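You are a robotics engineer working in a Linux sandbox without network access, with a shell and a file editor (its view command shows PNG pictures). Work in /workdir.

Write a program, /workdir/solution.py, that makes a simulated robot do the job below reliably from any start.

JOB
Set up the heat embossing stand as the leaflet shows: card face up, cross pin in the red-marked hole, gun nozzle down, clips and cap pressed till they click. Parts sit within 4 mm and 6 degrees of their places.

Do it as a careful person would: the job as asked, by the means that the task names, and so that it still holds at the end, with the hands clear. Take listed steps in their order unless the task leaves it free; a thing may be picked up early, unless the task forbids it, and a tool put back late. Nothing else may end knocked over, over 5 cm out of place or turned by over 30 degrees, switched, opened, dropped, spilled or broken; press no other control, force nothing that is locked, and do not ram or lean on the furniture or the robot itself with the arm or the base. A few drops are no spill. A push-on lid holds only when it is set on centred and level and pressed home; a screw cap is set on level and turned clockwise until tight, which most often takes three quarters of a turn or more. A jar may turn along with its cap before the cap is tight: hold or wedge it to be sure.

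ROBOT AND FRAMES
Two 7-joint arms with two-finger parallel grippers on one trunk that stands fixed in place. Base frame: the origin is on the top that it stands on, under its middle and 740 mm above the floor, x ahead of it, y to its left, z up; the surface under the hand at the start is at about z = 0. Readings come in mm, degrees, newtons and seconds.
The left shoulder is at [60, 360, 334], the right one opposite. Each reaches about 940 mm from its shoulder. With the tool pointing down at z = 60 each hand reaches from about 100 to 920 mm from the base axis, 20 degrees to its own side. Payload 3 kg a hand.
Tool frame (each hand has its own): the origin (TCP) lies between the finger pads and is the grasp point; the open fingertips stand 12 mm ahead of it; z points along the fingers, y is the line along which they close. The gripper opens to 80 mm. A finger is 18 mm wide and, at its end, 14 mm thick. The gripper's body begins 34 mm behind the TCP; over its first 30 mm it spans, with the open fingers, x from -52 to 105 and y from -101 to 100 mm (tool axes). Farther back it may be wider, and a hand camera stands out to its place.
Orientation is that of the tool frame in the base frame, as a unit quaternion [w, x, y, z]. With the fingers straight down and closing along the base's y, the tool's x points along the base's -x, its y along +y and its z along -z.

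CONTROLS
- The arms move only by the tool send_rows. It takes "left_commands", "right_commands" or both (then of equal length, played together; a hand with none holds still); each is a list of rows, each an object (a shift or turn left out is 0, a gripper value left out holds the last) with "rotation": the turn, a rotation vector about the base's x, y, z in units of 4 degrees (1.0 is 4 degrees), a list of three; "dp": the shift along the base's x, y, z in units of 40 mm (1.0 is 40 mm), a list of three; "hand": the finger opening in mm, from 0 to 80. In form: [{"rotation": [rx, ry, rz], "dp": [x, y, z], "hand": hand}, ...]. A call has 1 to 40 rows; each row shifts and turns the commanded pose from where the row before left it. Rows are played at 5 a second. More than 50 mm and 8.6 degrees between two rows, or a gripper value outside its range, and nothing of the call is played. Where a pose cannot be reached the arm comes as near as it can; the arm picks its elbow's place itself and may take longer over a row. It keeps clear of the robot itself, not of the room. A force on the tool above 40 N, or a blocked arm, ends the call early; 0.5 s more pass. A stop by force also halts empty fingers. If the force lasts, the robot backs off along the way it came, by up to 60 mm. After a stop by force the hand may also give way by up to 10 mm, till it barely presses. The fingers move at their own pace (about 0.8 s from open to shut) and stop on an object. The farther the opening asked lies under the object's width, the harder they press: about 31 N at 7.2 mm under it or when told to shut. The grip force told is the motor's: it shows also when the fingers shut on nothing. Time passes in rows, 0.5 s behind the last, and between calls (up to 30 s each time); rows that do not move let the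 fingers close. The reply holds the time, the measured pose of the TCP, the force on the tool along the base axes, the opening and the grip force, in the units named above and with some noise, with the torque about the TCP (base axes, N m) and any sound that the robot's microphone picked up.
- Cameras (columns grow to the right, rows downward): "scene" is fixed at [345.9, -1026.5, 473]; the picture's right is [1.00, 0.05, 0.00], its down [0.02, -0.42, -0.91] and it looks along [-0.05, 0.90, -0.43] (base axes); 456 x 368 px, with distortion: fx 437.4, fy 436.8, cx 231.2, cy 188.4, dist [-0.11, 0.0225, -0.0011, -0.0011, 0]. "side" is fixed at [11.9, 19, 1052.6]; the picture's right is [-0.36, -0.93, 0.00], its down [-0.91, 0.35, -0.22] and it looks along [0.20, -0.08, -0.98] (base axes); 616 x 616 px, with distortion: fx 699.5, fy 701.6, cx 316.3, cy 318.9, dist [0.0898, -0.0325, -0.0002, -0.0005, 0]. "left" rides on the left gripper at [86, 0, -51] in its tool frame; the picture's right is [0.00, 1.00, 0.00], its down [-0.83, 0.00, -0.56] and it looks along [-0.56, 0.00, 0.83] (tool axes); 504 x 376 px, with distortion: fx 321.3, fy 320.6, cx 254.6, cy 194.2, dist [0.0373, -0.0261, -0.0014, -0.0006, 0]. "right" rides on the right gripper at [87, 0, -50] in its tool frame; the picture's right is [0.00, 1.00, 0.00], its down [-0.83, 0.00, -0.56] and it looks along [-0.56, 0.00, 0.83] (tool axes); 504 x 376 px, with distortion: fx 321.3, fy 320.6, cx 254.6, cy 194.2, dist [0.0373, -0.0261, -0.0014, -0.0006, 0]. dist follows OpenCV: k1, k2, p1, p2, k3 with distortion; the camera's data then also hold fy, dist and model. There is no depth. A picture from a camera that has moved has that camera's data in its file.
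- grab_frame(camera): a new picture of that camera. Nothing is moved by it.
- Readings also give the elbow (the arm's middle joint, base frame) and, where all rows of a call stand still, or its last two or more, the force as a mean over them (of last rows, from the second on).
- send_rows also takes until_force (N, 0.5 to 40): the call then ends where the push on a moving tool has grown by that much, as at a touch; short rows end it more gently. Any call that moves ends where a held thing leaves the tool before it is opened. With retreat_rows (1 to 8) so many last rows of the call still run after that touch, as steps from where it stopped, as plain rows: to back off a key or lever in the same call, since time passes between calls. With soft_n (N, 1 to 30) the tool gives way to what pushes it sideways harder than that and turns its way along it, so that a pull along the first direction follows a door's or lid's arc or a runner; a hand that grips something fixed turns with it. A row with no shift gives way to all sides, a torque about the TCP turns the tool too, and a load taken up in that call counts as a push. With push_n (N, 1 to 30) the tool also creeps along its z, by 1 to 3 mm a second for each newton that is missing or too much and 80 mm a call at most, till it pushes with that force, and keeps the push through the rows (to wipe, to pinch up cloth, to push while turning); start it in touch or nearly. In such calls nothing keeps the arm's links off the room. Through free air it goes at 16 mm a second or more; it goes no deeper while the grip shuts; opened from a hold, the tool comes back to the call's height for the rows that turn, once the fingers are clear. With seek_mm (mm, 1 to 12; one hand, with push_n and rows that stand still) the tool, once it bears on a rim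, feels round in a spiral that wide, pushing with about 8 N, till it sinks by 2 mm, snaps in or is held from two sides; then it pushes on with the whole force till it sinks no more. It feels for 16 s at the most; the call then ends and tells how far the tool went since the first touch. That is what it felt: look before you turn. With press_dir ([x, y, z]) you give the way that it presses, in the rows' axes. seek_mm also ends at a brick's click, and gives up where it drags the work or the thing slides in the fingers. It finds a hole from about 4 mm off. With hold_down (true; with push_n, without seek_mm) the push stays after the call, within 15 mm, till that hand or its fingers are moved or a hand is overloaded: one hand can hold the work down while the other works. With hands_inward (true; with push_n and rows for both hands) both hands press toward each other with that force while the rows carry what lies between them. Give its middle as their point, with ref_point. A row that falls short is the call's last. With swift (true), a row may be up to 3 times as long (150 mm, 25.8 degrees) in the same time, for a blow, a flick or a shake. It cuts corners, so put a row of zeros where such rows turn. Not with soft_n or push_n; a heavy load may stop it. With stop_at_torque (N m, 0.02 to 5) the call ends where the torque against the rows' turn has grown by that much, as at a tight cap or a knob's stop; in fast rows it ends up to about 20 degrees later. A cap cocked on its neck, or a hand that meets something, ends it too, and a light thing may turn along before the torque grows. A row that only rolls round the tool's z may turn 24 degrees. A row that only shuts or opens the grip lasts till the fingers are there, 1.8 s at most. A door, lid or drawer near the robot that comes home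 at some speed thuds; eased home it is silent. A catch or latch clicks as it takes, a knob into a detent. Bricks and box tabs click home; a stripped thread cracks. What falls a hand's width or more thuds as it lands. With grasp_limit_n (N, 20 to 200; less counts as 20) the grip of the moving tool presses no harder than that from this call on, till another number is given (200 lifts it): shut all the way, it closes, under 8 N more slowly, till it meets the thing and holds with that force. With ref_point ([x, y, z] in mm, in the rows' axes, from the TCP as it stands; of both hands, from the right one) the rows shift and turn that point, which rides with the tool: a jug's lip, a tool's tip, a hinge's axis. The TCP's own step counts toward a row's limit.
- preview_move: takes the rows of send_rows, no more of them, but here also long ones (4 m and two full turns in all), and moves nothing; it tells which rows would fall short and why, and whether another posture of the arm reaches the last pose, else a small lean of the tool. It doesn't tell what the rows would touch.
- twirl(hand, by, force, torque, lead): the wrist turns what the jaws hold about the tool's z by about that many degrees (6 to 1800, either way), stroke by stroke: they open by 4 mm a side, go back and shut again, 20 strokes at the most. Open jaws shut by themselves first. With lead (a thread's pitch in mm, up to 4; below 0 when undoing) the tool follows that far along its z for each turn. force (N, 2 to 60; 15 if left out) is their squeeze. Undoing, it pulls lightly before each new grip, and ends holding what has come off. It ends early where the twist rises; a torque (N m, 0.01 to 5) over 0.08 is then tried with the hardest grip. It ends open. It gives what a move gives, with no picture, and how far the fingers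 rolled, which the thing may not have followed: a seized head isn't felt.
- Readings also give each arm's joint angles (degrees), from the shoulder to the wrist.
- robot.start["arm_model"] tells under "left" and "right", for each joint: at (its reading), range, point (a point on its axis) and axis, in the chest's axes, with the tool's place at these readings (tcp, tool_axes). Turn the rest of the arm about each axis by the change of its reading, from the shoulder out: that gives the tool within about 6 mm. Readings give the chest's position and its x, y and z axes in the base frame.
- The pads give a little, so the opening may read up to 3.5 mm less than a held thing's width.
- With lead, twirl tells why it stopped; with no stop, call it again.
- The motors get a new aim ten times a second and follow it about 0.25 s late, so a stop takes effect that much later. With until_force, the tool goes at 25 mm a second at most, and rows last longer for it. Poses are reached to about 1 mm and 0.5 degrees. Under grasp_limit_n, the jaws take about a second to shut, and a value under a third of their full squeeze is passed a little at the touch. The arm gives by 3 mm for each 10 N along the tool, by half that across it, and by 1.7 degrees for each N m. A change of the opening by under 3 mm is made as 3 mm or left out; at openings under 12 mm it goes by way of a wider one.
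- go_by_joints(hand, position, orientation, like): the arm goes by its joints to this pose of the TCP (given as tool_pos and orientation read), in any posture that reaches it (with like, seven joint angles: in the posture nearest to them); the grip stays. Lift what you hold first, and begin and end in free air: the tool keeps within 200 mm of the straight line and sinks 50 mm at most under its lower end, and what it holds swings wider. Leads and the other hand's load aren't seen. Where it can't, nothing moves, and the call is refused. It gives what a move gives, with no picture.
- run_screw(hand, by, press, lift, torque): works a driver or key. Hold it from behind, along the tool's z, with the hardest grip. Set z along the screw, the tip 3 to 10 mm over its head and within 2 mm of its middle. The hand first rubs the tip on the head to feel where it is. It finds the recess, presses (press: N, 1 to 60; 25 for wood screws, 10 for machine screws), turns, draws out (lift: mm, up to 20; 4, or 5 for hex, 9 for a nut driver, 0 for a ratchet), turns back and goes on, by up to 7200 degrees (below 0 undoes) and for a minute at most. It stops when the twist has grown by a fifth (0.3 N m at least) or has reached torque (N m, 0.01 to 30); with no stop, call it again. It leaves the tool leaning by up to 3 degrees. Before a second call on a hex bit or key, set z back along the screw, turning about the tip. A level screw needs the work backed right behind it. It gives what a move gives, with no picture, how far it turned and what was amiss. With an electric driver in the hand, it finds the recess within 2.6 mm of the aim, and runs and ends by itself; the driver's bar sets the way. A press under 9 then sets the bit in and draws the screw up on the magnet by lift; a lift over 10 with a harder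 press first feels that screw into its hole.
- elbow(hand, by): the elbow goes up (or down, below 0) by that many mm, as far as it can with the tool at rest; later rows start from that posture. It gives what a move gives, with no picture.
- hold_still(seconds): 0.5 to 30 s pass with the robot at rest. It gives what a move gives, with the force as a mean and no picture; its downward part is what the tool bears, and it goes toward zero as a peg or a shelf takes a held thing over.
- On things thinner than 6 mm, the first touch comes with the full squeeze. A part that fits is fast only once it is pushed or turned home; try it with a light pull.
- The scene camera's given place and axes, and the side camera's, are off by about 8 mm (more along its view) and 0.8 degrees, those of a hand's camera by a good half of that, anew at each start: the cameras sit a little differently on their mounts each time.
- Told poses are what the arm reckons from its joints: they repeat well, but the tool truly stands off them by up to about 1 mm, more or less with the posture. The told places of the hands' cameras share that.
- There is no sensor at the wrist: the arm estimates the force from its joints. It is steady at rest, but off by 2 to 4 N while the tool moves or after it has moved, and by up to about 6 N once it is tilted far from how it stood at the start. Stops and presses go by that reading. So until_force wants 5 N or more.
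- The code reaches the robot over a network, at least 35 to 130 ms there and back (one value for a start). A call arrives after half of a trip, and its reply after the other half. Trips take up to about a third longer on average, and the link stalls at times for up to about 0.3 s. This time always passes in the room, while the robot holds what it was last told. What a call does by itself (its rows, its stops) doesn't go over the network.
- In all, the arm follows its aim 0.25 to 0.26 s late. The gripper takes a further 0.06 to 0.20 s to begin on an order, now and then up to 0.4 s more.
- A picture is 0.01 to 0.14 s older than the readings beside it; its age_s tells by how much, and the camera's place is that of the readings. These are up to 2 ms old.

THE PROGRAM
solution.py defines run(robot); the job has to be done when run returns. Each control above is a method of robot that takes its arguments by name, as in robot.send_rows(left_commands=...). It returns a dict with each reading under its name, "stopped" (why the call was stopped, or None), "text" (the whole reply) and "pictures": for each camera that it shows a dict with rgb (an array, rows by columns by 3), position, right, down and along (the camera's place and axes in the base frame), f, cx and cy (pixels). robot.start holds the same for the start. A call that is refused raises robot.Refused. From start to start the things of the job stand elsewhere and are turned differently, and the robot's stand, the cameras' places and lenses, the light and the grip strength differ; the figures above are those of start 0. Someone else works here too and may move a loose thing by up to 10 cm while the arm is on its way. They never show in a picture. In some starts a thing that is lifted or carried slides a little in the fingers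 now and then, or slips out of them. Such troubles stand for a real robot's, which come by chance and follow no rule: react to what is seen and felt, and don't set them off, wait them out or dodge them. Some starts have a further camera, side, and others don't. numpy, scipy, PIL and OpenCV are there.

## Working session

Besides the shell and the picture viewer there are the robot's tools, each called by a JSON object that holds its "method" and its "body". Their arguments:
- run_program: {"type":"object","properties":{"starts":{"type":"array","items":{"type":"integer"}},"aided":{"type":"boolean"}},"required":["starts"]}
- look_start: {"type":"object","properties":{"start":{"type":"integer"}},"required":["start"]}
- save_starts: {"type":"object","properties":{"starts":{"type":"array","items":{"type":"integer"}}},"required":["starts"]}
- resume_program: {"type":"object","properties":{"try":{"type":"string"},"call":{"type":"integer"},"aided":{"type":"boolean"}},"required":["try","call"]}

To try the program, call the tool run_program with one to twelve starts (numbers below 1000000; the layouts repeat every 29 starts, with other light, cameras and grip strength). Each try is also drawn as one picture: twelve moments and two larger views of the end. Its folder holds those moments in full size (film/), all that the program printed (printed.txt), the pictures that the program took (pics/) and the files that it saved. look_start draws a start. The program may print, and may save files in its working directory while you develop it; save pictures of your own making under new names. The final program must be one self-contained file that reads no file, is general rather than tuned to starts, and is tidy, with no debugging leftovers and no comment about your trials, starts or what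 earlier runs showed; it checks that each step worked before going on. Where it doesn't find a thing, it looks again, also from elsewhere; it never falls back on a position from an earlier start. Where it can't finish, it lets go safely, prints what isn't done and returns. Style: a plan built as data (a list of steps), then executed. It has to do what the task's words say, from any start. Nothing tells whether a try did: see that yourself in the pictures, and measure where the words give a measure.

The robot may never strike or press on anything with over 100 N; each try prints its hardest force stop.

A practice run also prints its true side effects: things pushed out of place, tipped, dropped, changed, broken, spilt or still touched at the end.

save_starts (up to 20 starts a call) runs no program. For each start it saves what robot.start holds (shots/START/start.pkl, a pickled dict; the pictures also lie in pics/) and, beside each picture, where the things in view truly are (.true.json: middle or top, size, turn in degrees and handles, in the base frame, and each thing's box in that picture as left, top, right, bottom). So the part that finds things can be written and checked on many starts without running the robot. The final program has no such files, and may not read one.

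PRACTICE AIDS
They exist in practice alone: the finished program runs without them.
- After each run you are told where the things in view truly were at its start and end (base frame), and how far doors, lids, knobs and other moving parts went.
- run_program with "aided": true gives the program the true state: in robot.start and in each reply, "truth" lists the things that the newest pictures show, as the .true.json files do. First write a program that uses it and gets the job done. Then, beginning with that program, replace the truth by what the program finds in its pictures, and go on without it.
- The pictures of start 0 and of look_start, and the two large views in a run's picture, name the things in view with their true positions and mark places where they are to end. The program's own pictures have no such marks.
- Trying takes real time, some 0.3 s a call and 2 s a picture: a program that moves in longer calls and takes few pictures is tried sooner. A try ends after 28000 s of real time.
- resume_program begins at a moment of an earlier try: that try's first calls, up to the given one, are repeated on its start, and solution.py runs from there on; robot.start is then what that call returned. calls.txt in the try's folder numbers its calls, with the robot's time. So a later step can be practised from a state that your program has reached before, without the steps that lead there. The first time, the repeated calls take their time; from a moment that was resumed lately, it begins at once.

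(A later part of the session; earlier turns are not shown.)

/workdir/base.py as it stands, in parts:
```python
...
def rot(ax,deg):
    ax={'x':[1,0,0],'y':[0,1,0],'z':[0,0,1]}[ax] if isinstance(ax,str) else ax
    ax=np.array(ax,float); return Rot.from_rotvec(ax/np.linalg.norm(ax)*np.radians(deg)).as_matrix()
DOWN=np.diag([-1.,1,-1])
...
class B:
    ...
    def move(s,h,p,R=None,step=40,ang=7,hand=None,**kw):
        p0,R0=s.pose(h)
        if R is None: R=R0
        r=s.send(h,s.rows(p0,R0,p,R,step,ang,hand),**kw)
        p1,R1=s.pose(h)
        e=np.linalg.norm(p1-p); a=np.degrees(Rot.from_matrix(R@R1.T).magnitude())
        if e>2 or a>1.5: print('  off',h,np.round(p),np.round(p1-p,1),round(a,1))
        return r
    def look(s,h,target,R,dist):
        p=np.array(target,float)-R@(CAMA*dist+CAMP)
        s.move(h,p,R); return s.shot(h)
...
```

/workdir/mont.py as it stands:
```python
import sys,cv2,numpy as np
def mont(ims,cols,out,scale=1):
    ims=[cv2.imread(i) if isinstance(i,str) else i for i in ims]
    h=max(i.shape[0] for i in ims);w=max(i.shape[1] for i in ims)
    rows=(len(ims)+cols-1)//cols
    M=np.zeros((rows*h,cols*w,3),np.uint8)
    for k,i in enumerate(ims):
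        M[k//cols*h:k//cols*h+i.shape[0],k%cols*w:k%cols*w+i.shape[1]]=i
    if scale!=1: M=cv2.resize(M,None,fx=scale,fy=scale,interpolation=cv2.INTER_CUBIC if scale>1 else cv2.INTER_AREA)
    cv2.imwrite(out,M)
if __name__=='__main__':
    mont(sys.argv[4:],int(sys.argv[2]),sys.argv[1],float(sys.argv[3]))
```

```bash
cd /workdir; ls -R runs/004_start0; cat runs/004_start0/calls.txt; tail -n +2 runs/004_start0/printed.txt; cd runs/004_start0/pics; f=($(ls *right.png)); echo ${f[@]}; cd /workdir; python3 mont.py v/a.png 4 1 $(ls runs/004_start0/pics/*right.png | tail -12)
```

```text
runs/004_start0:
calls.txt
film
film.png
pics
printed.txt
solution.py

runs/004_start0/film:
00_0s.png
01_0s.png
02_7s.png
03_7s.png
04_7s.png
05_13s.png
06_13s.png
07_19s.png
08_19s.png
09_19s.png
10_24s.png
11_24s.png

runs/004_start0/pics:
000_left.json
000_left.png
000_right.json
000_right.png
000_scene.json
000_scene.png
000_side.json
000_side.png
004_right.json
004_right.png
007_right.json
007_right.png
009_right.json
009_right.png
011_right.json
011_right.png
013_right.json
013_right.png
016_right.json
016_right.png
018_right.json
018_right.png
020_right.json
020_right.png
022_right.json
022_right.png
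025_right.json
025_right.png
027_right.json
027_right.png
029_right.json
029_right.png
031_right.json
031_right.png
1 2.2 s send_rows
2 3.6 s send_rows
3 4.6 s send_rows
4 4.7 s grab_frame
5 6.6 s send_rows
6 6.8 s grab_frame
7 8.0 s send_rows
8 8.1 s grab_frame
9 9.3 s send_rows
10 9.4 s grab_frame
11 10.7 s send_rows
12 10.8 s grab_frame
13 13.0 s send_rows
14 13.2 s grab_frame
15 14.4 s send_rows
16 14.5 s grab_frame
17 15.7 s send_rows
18 15.9 s grab_frame
19 17.1 s send_rows
20 17.2 s grab_frame
21 19.5 s send_rows
22 19.6 s grab_frame
23 21.0 s send_rows
24 21.1 s grab_frame
25 22.4 s send_rows
26 22.5 s grab_frame
27 23.9 s send_rows
28 24.0 s grab_frame
taken
taken
000_right.png 004_right.png 007_right.png 009_right.png 011_right.png 013_right.png 016_right.png 018_right.png 020_right.png 022_right.png 025_right.png 027_right.png 029_right.png 031_right.png
```

View /workdir/runs/004_start0/film.png

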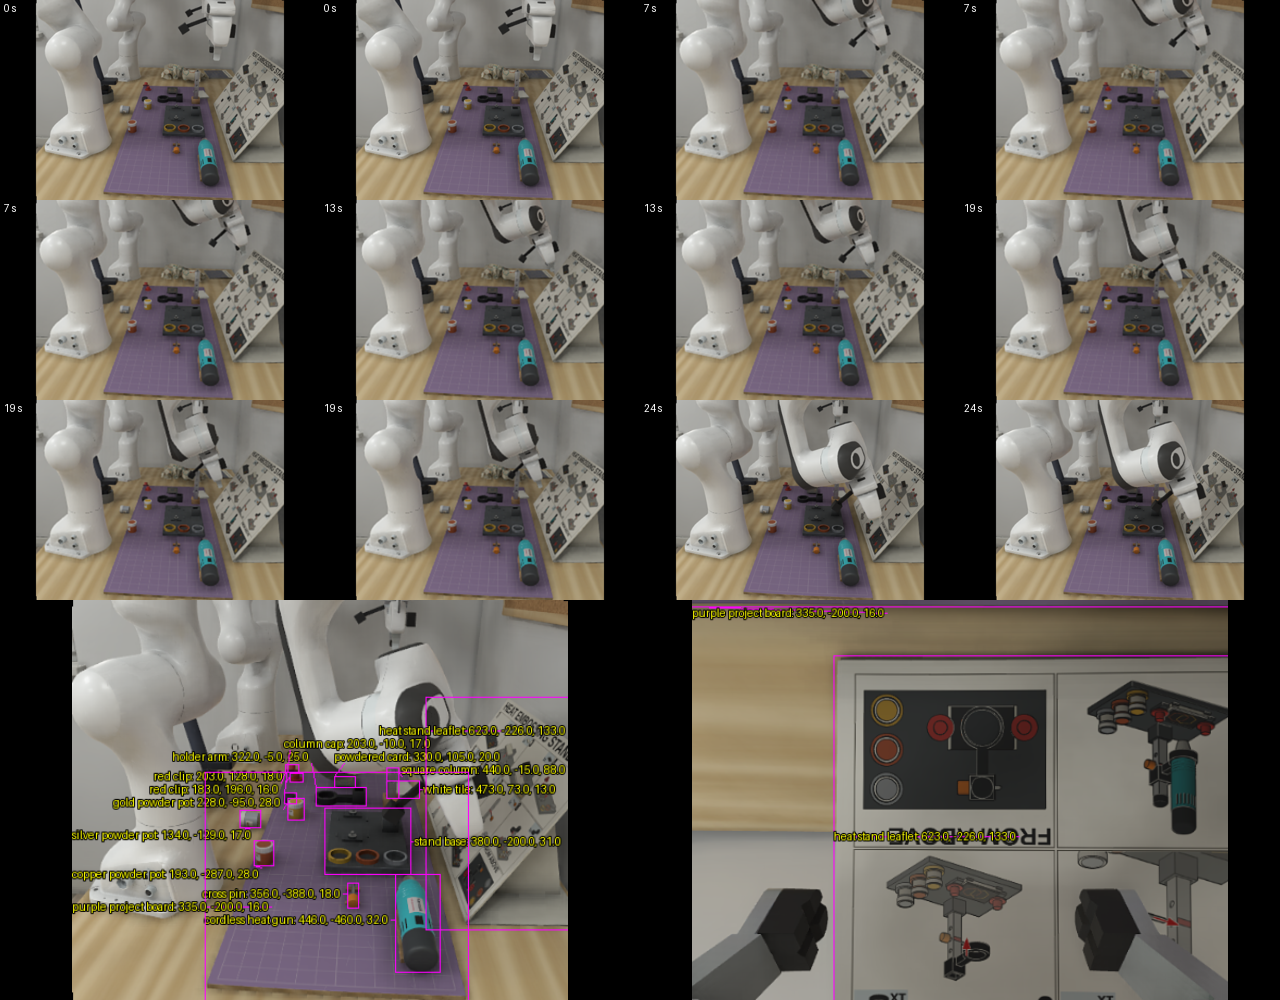

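```bash
cd /workdir; python3 - <<'E'
import cv2,glob,numpy as np
from mont import mont
fs=sorted(glob.glob('runs/004_start0/pics/*right.png'))[2:]
ims=[cv2.rotate(cv2.imread(f),cv2.ROTATE_180) for f in fs]
ims=[np.clip(i*1.4,0,255).astype(np.uint8) for i in ims]
def crop(i): return i[90:376,100:404]
for r in range(3):
    mont([crop(i) for i in ims[r*4:r*4+4]],2,f'v/l{r}.png',3)
E
```

```text
(no output)
```

View /workdir/v/l0.png

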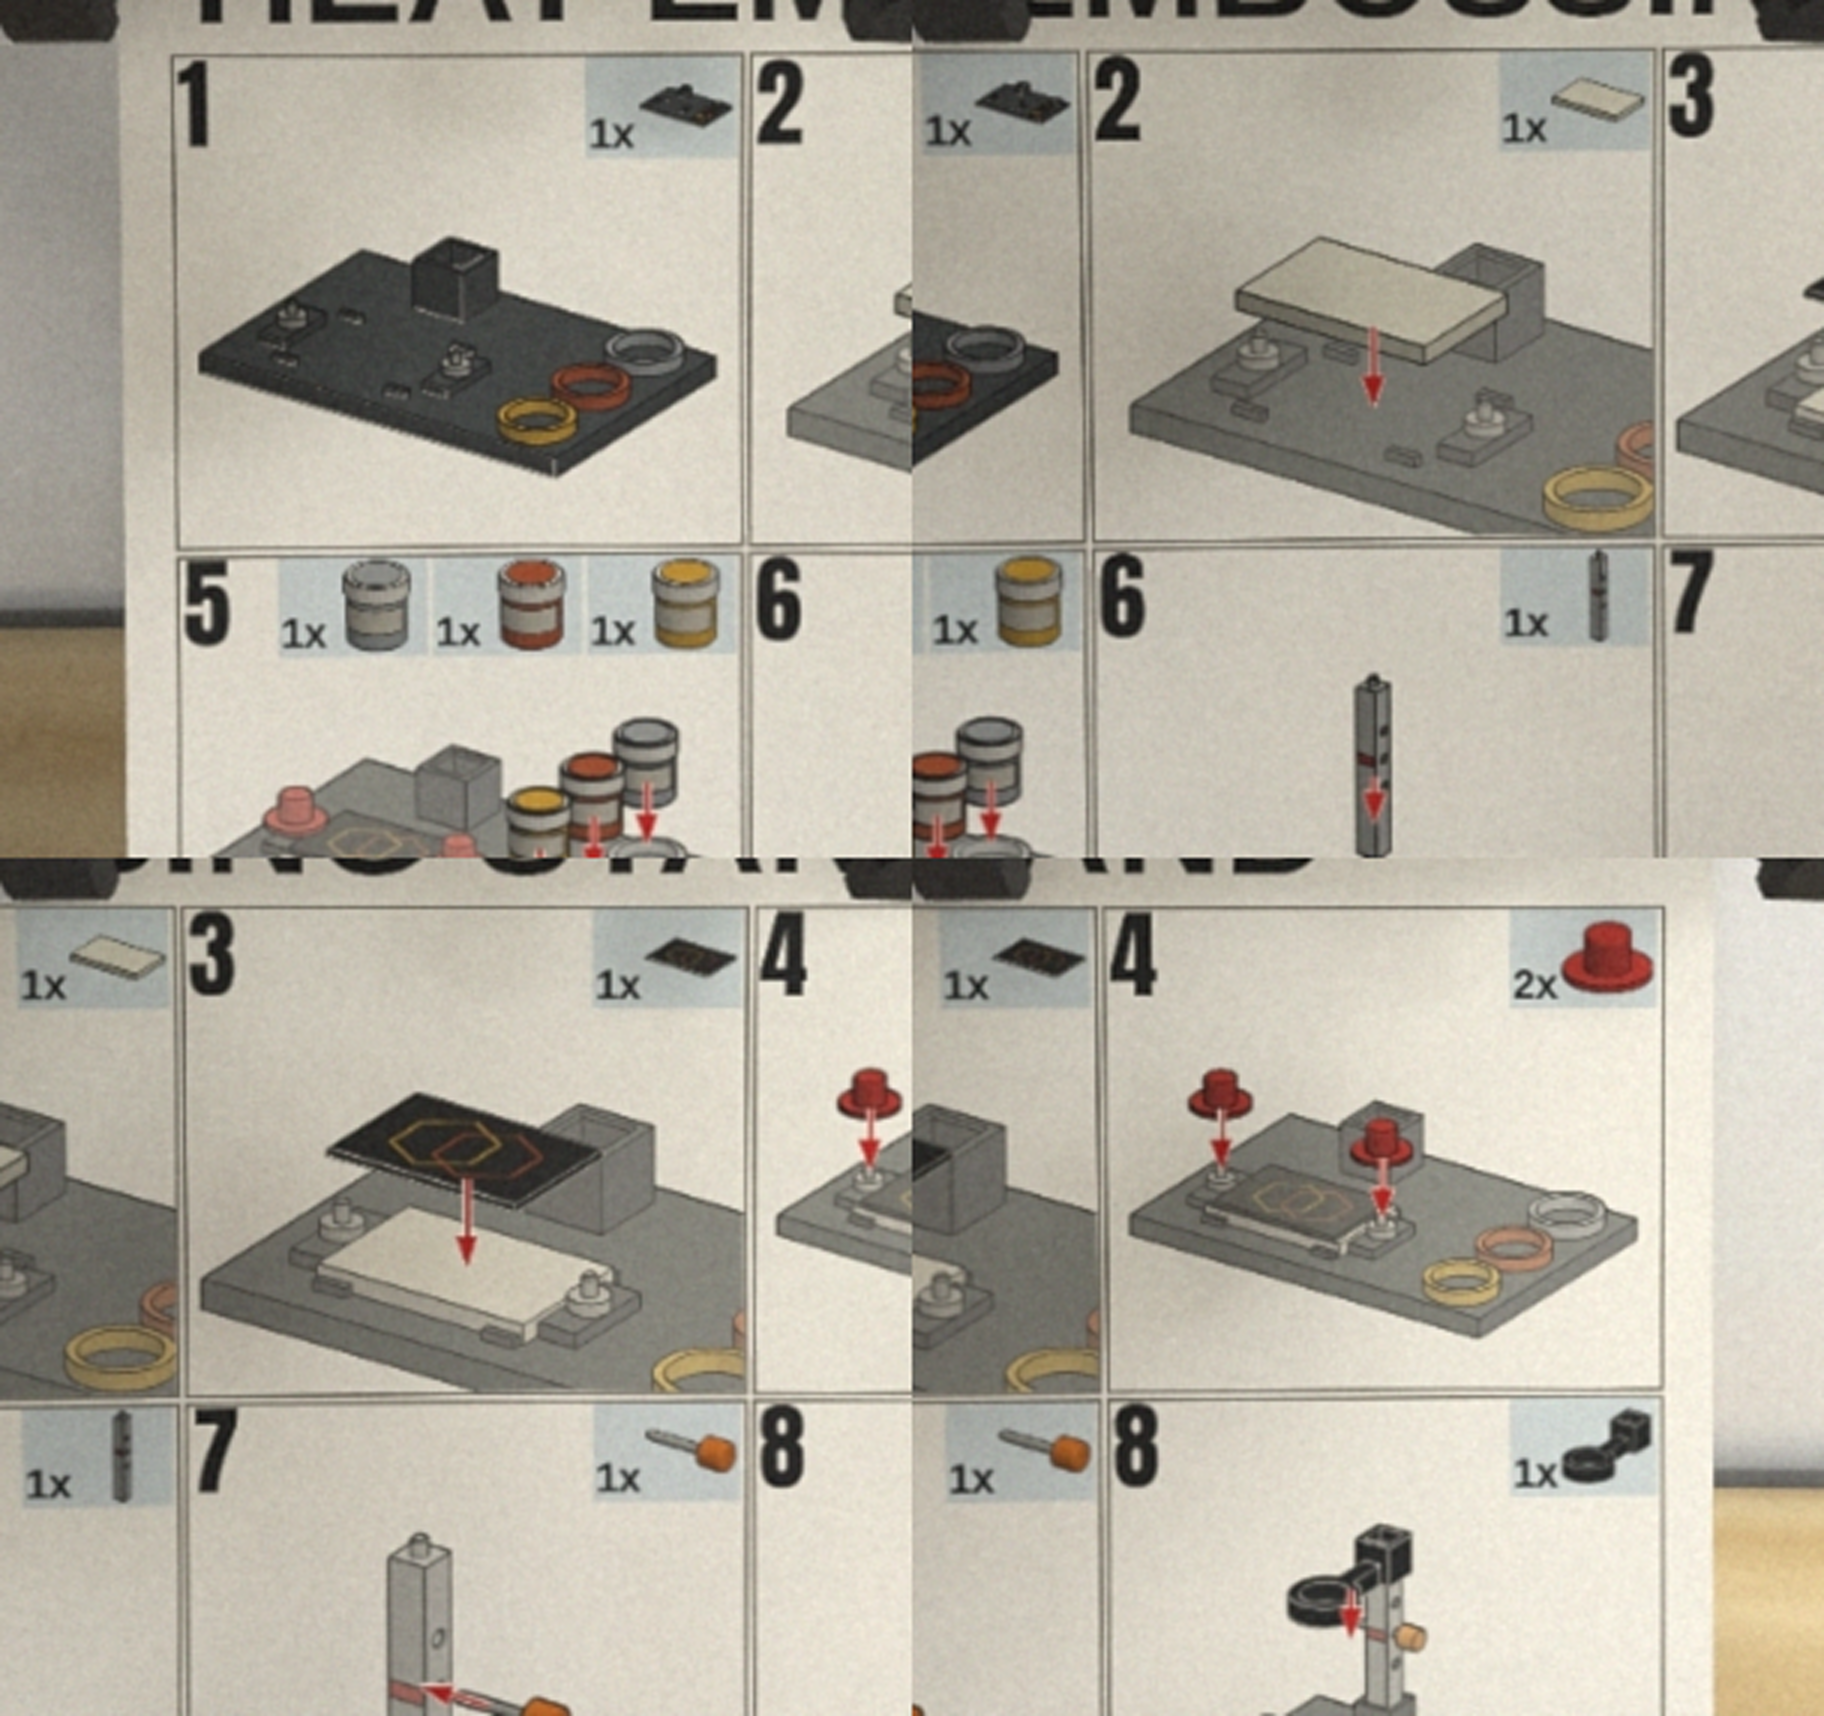

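View /workdir/v/l1.png

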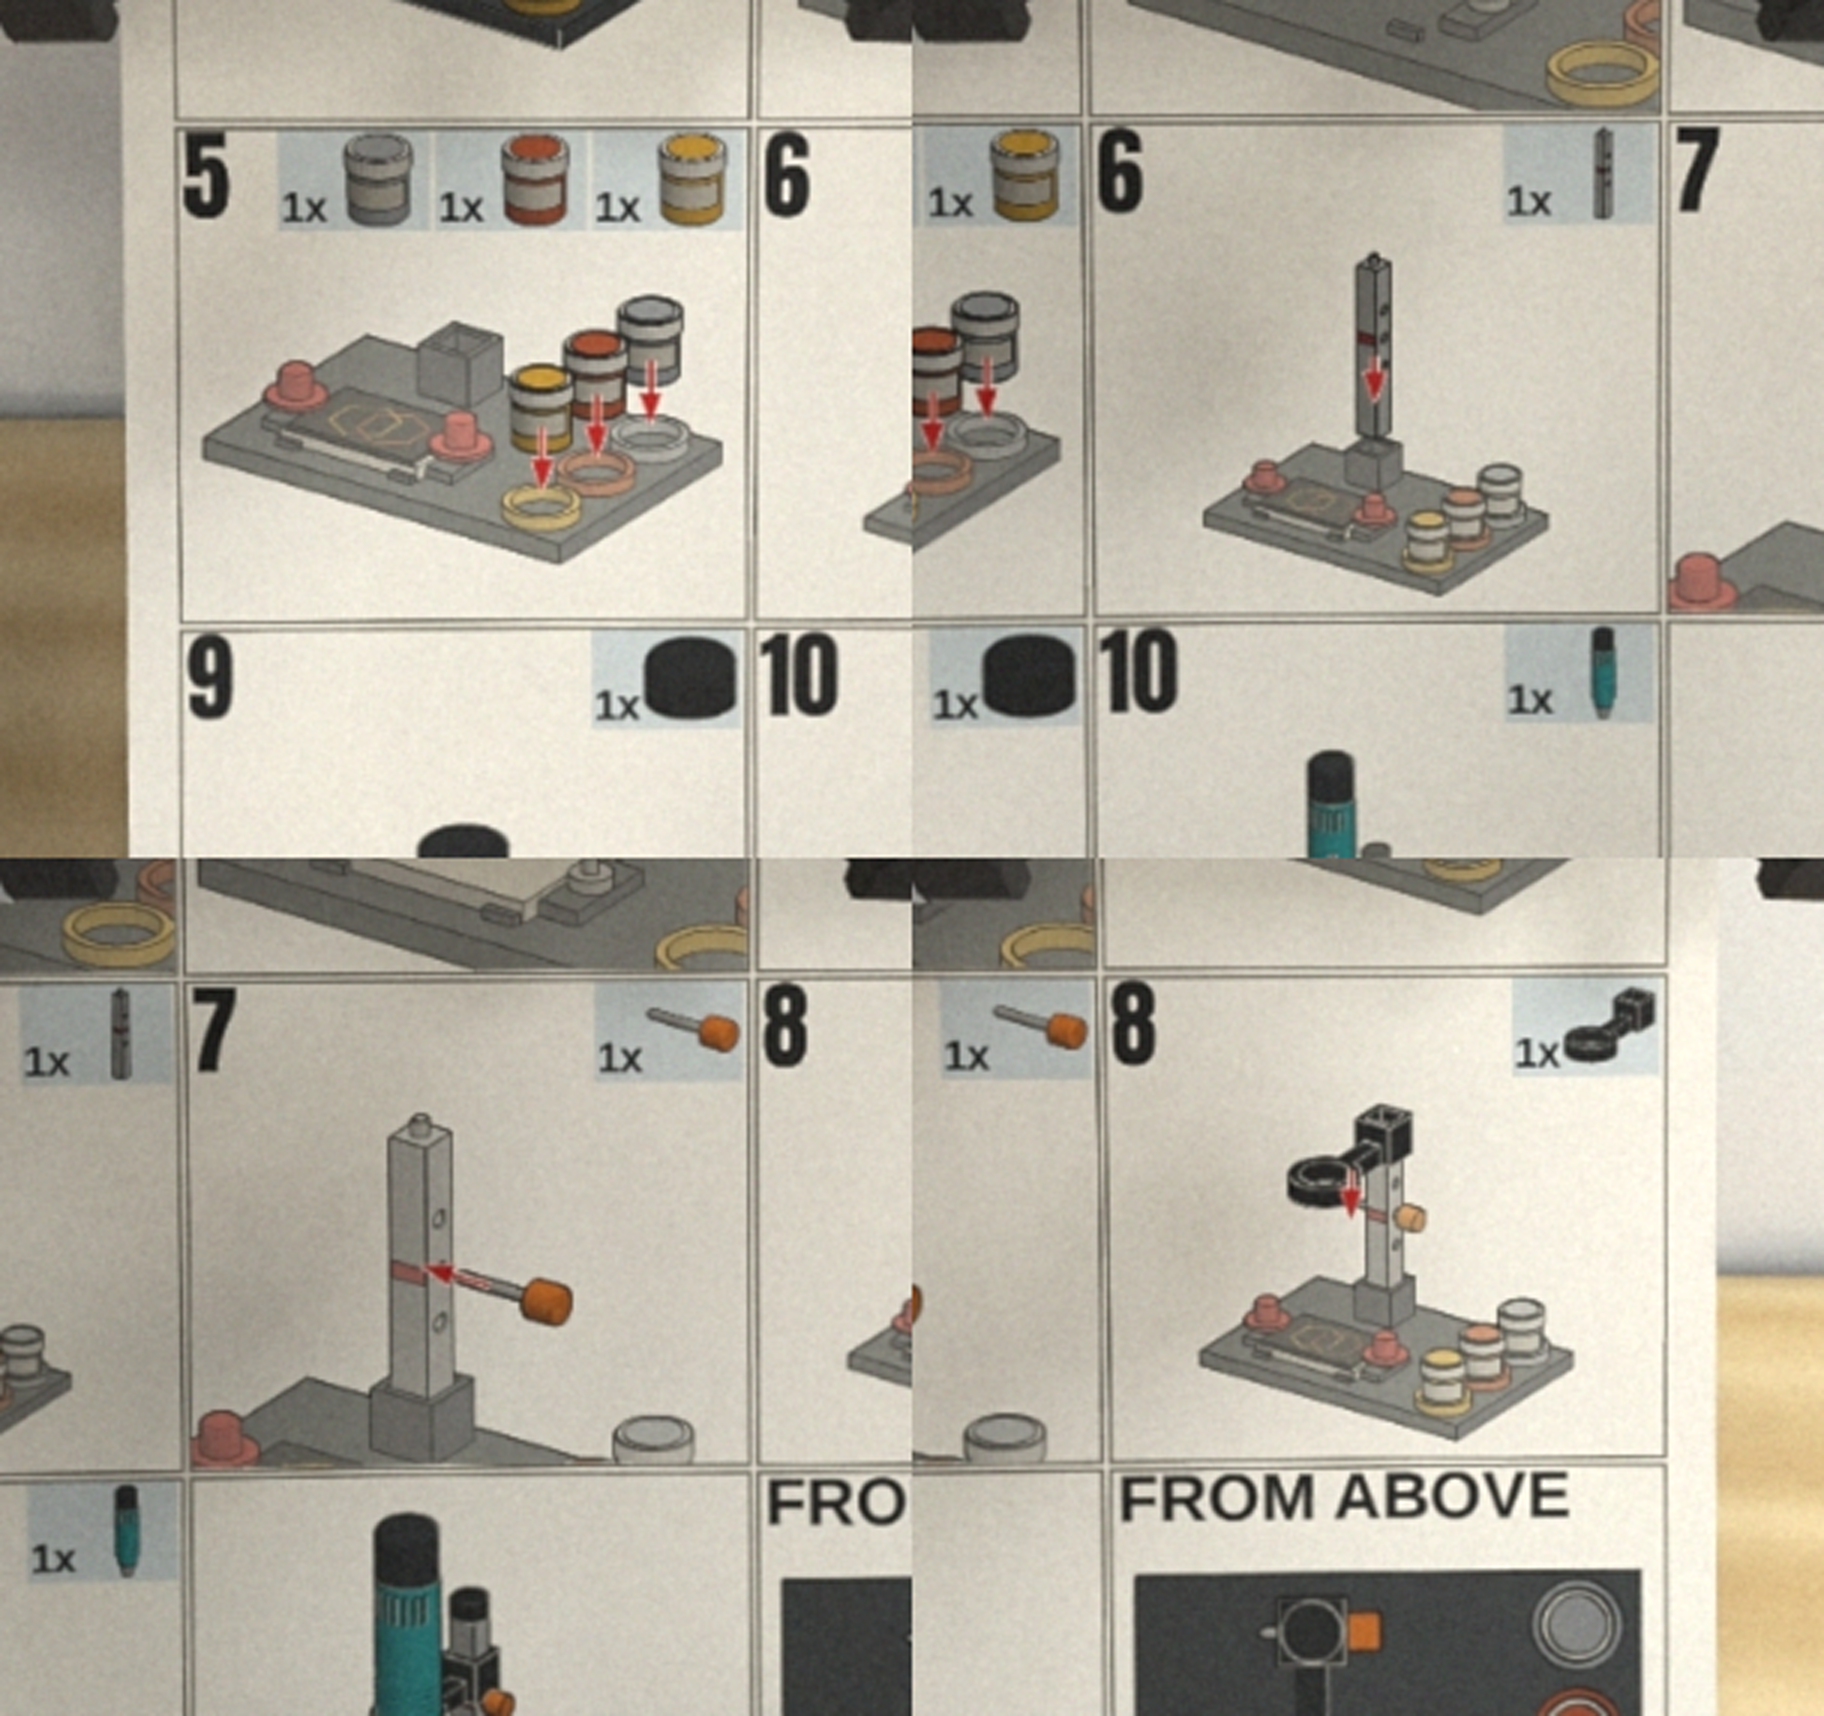

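View /workdir/v/l2.png

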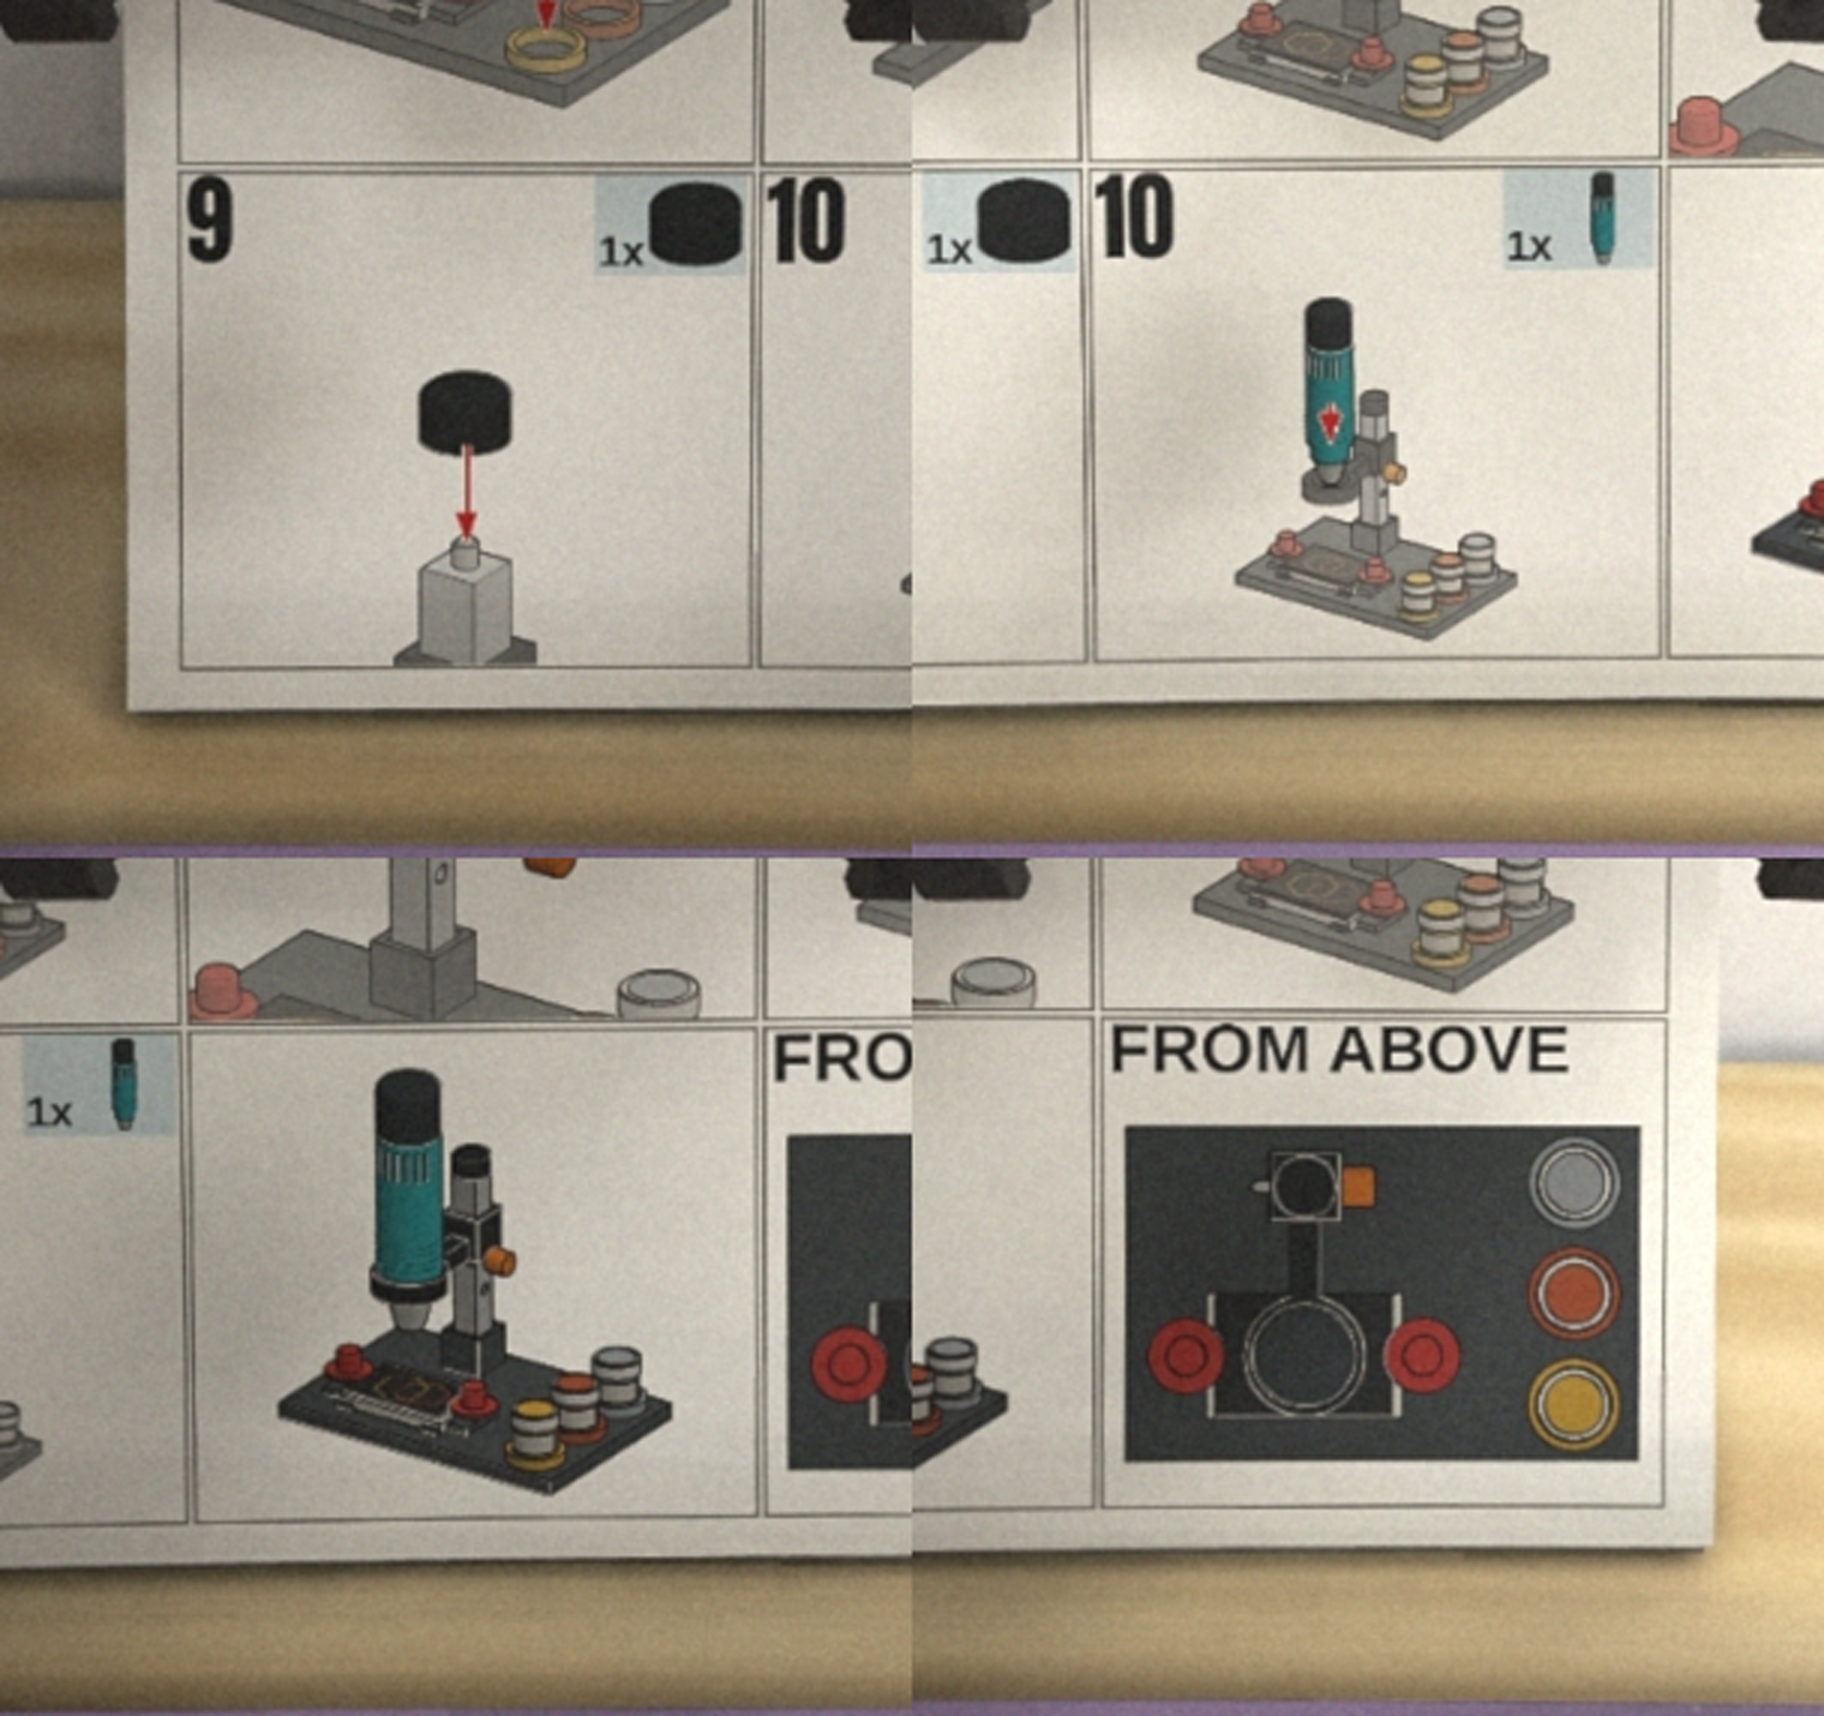

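```bash
cd /workdir; cat base.py > solution.py; cat >> solution.py <<'E'
def run(robot):
    b=B(robot)
    T={t['name']:np.array(t['centre']) for t in robot.start['truth']}
    clips=[np.array(t['centre']) for t in robot.start['truth'] if t['name']=='red clip']
    V=rot('y',34.3)@DOWN
    b.move('left',[400,350,340])
    h='right'
    b.move(h,[380,-300,300])
    def lk(name,t,R,d):
        b.look(h,t,R,d); print(name,b.st['t'],b.st[h+'_joint angles'])
    B0=T['stand base']
    lk('base',B0,V,260)
    lk('base',B0+[0,50,0],V,170)
    lk('base',B0+[0,-70,0],V,170)
    lk('base',B0+[-30,35,0],DOWN,160)
    lk('base',B0+[50,35,10],DOWN,150)
    lk('base',B0+[-30,35,0],rot('z',70)@DOWN,160)
    lk('base',B0+[0,-70,0],DOWN,170)
    b.move(h,[350,-380,200],DOWN)
    lk('pin',T['cross pin'],V,140)
    lk('pin',T['cross pin'],DOWN,135)
    lk('pin',T['cross pin'],rot('y',-15)@DOWN,150)
    lk('pin',T['cross pin'],rot('z',70)@DOWN,150)
    lk('gun',T['cordless heat gun'],DOWN,200)
    lk('gun',T['cordless heat gun'],V,220)
    lk('gun',T['cordless heat gun']+[0,60,0],rot('y',-15)@DOWN,160)
    lk('gun',T['cordless heat gun']+[0,-60,0],rot('y',-15)@DOWN,160)
    b.move(h,[300,-300,200],DOWN)
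    lk('pot',T['copper powder pot'],V,150)
    lk('pot',T['gold powder pot'],DOWN,150)
    lk('pot',T['silver powder pot'],V,150)
    lk('pot',T['silver powder pot'],rot('z',70)@DOWN,150)
    b.move(h,[350,-400,300],DOWN)
    h='left'
    b.move(h,[350,100,300],DOWN)
    lk('card',T['powdered card'],V,170)
    lk('card',T['powdered card'],DOWN,150)
    lk('card',T['powdered card'],rot('y',-25)@DOWN,160)
    lk('card',T['powdered card'],rot('z',-80)@rot('y',-25)@DOWN,160)
    lk('holder',T['holder arm'],V,190)
    lk('holder',T['holder arm'],rot('z',-80)@DOWN,170)
    lk('holder',T['holder arm']+[-20,0,0],DOWN,160)
    lk('cap',T['column cap'],DOWN,140)
    lk('cap',T['column cap'],V,140)
    lk('clip',clips[0],DOWN,140)
    lk('clip',clips[1],V,140)
    lk('clip',clips[1],rot('z',-80)@DOWN,140)
    b.move(h,[300,50,250],DOWN)
    lk('col',T['square column'],rot('y',-25)@DOWN,220)
    lk('col',T['square column']+[0,0,50],rot('y',-25)@DOWN,160)
    b.move(h,[400,150,280],DOWN)
    lk('col',T['square column'],rot('z',-80)@rot('y',-25)@DOWN,220)
    lk('col',T['square column']+[0,0,-50],rot('z',-80)@rot('y',-25)@DOWN,170)
    lk('tile',T['white tile'],rot('z',-80)@DOWN,240)
    print(b.st['text'])
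E
```

```text
(no output)
```

{"method": "run_program", "body": {"starts": [0], "aided": true}}

```text
start 0: the program ran to its end; ended at 99 s after 80 calls; force stops 3, the hardest at 40 N; side effects: none; picture: runs/005_start0/film.png
truly, at the start (base frame, mm): gold powder pot middle [228.0, -95.0, 28.0], turned -109.0 degrees; copper powder pot middle [193.0, -287.0, 28.0], turned -112.0 degrees; silver powder pot middle [134.0, -129.0, 17.0], turned -92.0 degrees; white tile middle [473.0, 73.0, 13.0], turned 103.0 degrees; powdered card middle [330.0, 105.0, 20.0], turned -90.0 degrees; square column middle [440.0, -15.0, 88.0], turned -90.0 degrees; cross pin middle [356.0, -388.0, 18.0], turned 152.0 degrees; holder arm middle [322.0, -5.0, 25.0], turned -90.0 degrees; cordless heat gun middle [446.0, -460.0, 32.0], turned -180.0 degrees; red clip middle [203.0, 128.0, 18.0], turned 111.0 degrees; red clip middle [183.0, 196.0, 16.0], turned 162.0 degrees; column cap middle [203.0, -10.0, 17.0], turned 178.0 degrees; heat stand leaflet middle [623.0, -226.0, 133.0], turned -89.0 degrees; stand base middle [380.0, -200.0, 31.0], turned -90.0 degrees; purple project board middle [335.0, -200.0, 16.0], turned -90.0 degrees
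truly, at the end (base frame, mm): gold powder pot middle [229.0, -95.0, 28.0], turned -109.0 degrees; copper powder pot middle [194.0, -287.0, 28.0], turned -112.0 degrees; silver powder pot middle [134.0, -129.0, 17.0], turned -92.0 degrees; white tile middle [474.0, 73.0, 13.0], turned 103.0 degrees; powdered card middle [331.0, 105.0, 20.0], turned -90.0 degrees; square column middle [440.0, -16.0, 88.0], turned -90.0 degrees; cross pin middle [356.0, -388.0, 18.0], turned 153.0 degrees; holder arm middle [322.0, -5.0, 25.0], turned -90.0 degrees; cordless heat gun middle [446.0, -460.0, 32.0], turned 180.0 degrees; red clip middle [204.0, 128.0, 18.0], turned 111.0 degrees; red clip middle [184.0, 196.0, 16.0], turned 161.0 degrees; column cap middle [204.0, -10.0, 17.0], turned 178.0 degrees; purple project board middle [336.0, -200.0, 16.0], turned -90.0 degrees; stand base middle [381.0, -200.0, 31.0], turned -90.0 degrees; napkin middle [381.0, 361.0, 27.0], its own corners [[279.0, 467.0, 45.0], [317.0, 330.0, 0.0], [472.0, 266.0, 8.0], [531.0, 347.0, 15.0]], 23% lying open; patterned paper pad middle [615.0, 440.0, 5.0], turned -83.0 degrees
.2, 169.9, 9.5, 20.6, 9.8]
pin 21.1 [-9.8, 16.1, 5.8, 142.4, -4.8, 56.1, 0.1]
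pin 23.6 [-10.8, -1.0, 6.0, 171.8, 1.3, 9.2, -6.3]
pin 27.7 [-74.2, -10.5, 90.2, 168.2, 114.0, 6.6, -96.0]
pin 30.7 [-69.4, -15.1, 79.5, 170.4, 50.1, 19.2, -108.9]
gun 33.6 [-87.7, -32.2, 81.4, 157.1, 52.6, 41.2, -52.3]
gun 35.4 [-124.2, -43.0, 108.4, 121.3, 28.1, 82.2, -36.4]
gun 37.7 [-89.1, -13.1, 99.4, 161.7, 82.8, 9.6, -69.2]
gun 39.6 [-116.3, -18.7, 103.3, 156.2, 79.7, 21.6, -86.0]
  off right [ 300 -300  200] [ 42.4 -75.7 -30.7] 5.6
pot 43.3 [-59.3, -50.1, 93.4, 165.3, 59.0, 79.5, -30.8]
pot 45.1 [-13.4, -63.3, 92.8, 163.6, 84.3, 63.6, 5.1]
pot 46.8 [-35.9, -48.5, 97.0, 160.0, 74.4, 83.0, -7.2]
  off right [ 135. -127.   90.] [ 4.7  1.  -1.4] 5.4
pot 49.8 [12.0, -67.0, 93.7, 173.8, 90.0, 69.2, -46.1]
  off right [ 350 -400  300] [-209.1  272.9 -209.2] 64.7
card 54.8 [30.9, 16.6, 1.3, 134.3, 19.9, 60.8, 17.4]
card 56.5 [40.6, 2.6, 2.4, 161.2, 0.1, 15.8, 43.1]
card 60.3 [131.9, 22.0, -52.9, 165.4, 69.2, -8.0, 12.1]
card 64.1 [139.8, 52.2, -85.8, 166.0, 111.3, 61.1, -118.1]
STOP left stopped in row 14 (left hand): the force on the tool passed its limit at 40 N (the readings are from after the stop); the commanded pose is now the measured one
  off left [365.  -5. 125.] [-3.6  7.7 -1.2] 4.9
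holder 67.8 [111.0, 56.4, -76.0, 121.4, 65.1, 93.9, -4.0]
STOP left stopped in row 1 (left hand): the force on the tool passed its limit at 40 N (the readings are from after the stop); the commanded pose is now the measured one
  off left [320.   4. 115.] [40.8 -1.6  8.8] 81.2
holder 69.5 [109.6, 51.3, -73.2, 122.0, 61.8, 89.5, -2.3]
STOP left stopped in row 1 (left hand): the force on the tool passed its limit at 40 N (the readings are from after the stop); the commanded pose is now the measured one
  off left [298.  -5. 107.] [62.8  7.7 16.8] 31.3
holder 70.8 [106.3, 44.0, -68.2, 122.6, 56.6, 83.7, 0.7]
cap 73.8 [93.5, 8.9, -22.8, 155.8, 11.9, 16.0, 59.4]
cap 76.0 [59.5, 20.0, -4.9, 136.9, 38.4, 52.5, 22.9]
clip 79.6 [-3.1, -13.1, 77.8, 173.6, 54.4, 15.3, 21.2]
clip 81.3 [-24.0, 5.6, 56.9, 165.7, 20.6, 42.3, 15.0]
  off left [184. 189.  81.] [12.2  0.3 -5.3] 23.2
clip 84.5 [-9.2, -77.1, 98.2, 173.8, 91.0, 84.8, -61.0]
col 89.6 [-28.1, -31.8, 91.4, 149.7, 26.3, 20.8, 42.4]
col 90.8 [-37.2, -29.8, 92.8, 145.0, 23.5, 20.8, 38.4]
col 95.6 [9.6, -4.1, 29.6, 150.6, 53.5, 22.1, -88.7]
col 96.9 [12.3, 14.8, 32.7, 143.4, 61.5, 7.7, -97.0]
tile 98.5 [23.2, 3.7, 7.2, 143.1, -0.4, 33.4, -49.6]
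taken
```

```bash
cd /workdir; cat runs/005_start0/printed.txt | head -12; python3 - <<'E'
import cv2,glob,numpy as np
from mont import mont
fs=sorted(glob.glob('runs/005_start0/pics/*.png'))[4:]
for i,f in enumerate(fs): print(i,f)
ims=[]
for f in fs:
    i=cv2.imread(f); i=(255*(i/255.)**0.7).astype(np.uint8); cv2.putText(i,f[-13:],(5,15),0,0.5,(0,255,255)); ims.append(i)
for r in range(0,len(ims),4):
    mont(ims[r:r+4],2,f'v/p{r//4}.png',1.9)
E
```

```text
base 5.2 [9.2, 5.2, 9.8, 131.5, 10.1, 76.7, 13.8]
base 6.6 [12.7, 18.1, 12.1, 129.9, 11.3, 64.5, 17.3]
base 8.1 [5.3, 13.2, 5.6, 137.1, 5.8, 63.7, 7.0]
base 10.0 [16.7, -5.3, 19.0, 166.0, 5.0, 18.7, 31.2]
base 11.5 [12.0, 4.8, 15.0, 152.5, -2.9, 23.0, 29.5]
base 14.2 [16.7, -5.2, 18.3, 166.0, 5.8, 18.7, -40.6]
base 17.2 [1.7, -10.5, 17.2, 169.9, 9.5, 20.6, 9.8]
pin 21.1 [-9.8, 16.1, 5.8, 142.4, -4.8, 56.1, 0.1]
pin 23.6 [-10.8, -1.0, 6.0, 171.8, 1.3, 9.2, -6.3]
pin 27.7 [-74.2, -10.5, 90.2, 168.2, 114.0, 6.6, -96.0]
pin 30.7 [-69.4, -15.1, 79.5, 170.4, 50.1, 19.2, -108.9]
gun 33.6 [-87.7, -32.2, 81.4, 157.1, 52.6, 41.2, -52.3]
0 runs/005_start0/pics/005_right.png
1 runs/005_start0/pics/007_right.png
2 runs/005_start0/pics/009_right.png
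3 runs/005_start0/pics/011_right.png
4 runs/005_start0/pics/014_right.png
5 runs/005_start0/pics/016_right.png
6 runs/005_start0/pics/019_right.png
7 runs/005_start0/pics/022_right.png
8 runs/005_start0/pics/025_right.png
9 runs/005_start0/pics/027_right.png
10 runs/005_start0/pics/030_right.png
11 runs/005_start0/pics/032_right.png
12 runs/005_start0/pics/034_right.png
13 runs/005_start0/pics/037_right.png
14 runs/005_start0/pics/039_right.png
15 runs/005_start0/pics/043_right.png
16 runs/005_start0/pics/045_right.png
17 runs/005_start0/pics/047_right.png
18 runs/005_start0/pics/050_right.png
19 runs/005_start0/pics/054_left.png
20 runs/005_start0/pics/057_left.png
21 runs/005_start0/pics/060_left.png
22 runs/005_start0/pics/062_left.png
23 runs/005_start0/pics/065_left.png
24 runs/005_start0/pics/067_left.png
25 runs/005_start0/pics/069_left.png
26 runs/005_start0/pics/072_left.png
27 runs/005_start0/pics/074_left.png
28 runs/005_start0/pics/077_left.png
29 runs/005_start0/pics/079_left.png
30 runs/005_start0/pics/081_left.png
31 runs/005_start0/pics/085_left.png
32 runs/005_start0/pics/088_left.png
33 runs/005_start0/pics/092_left.png
34 runs/005_start0/pics/094_left.png
35 runs/005_start0/pics/096_left.png
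```

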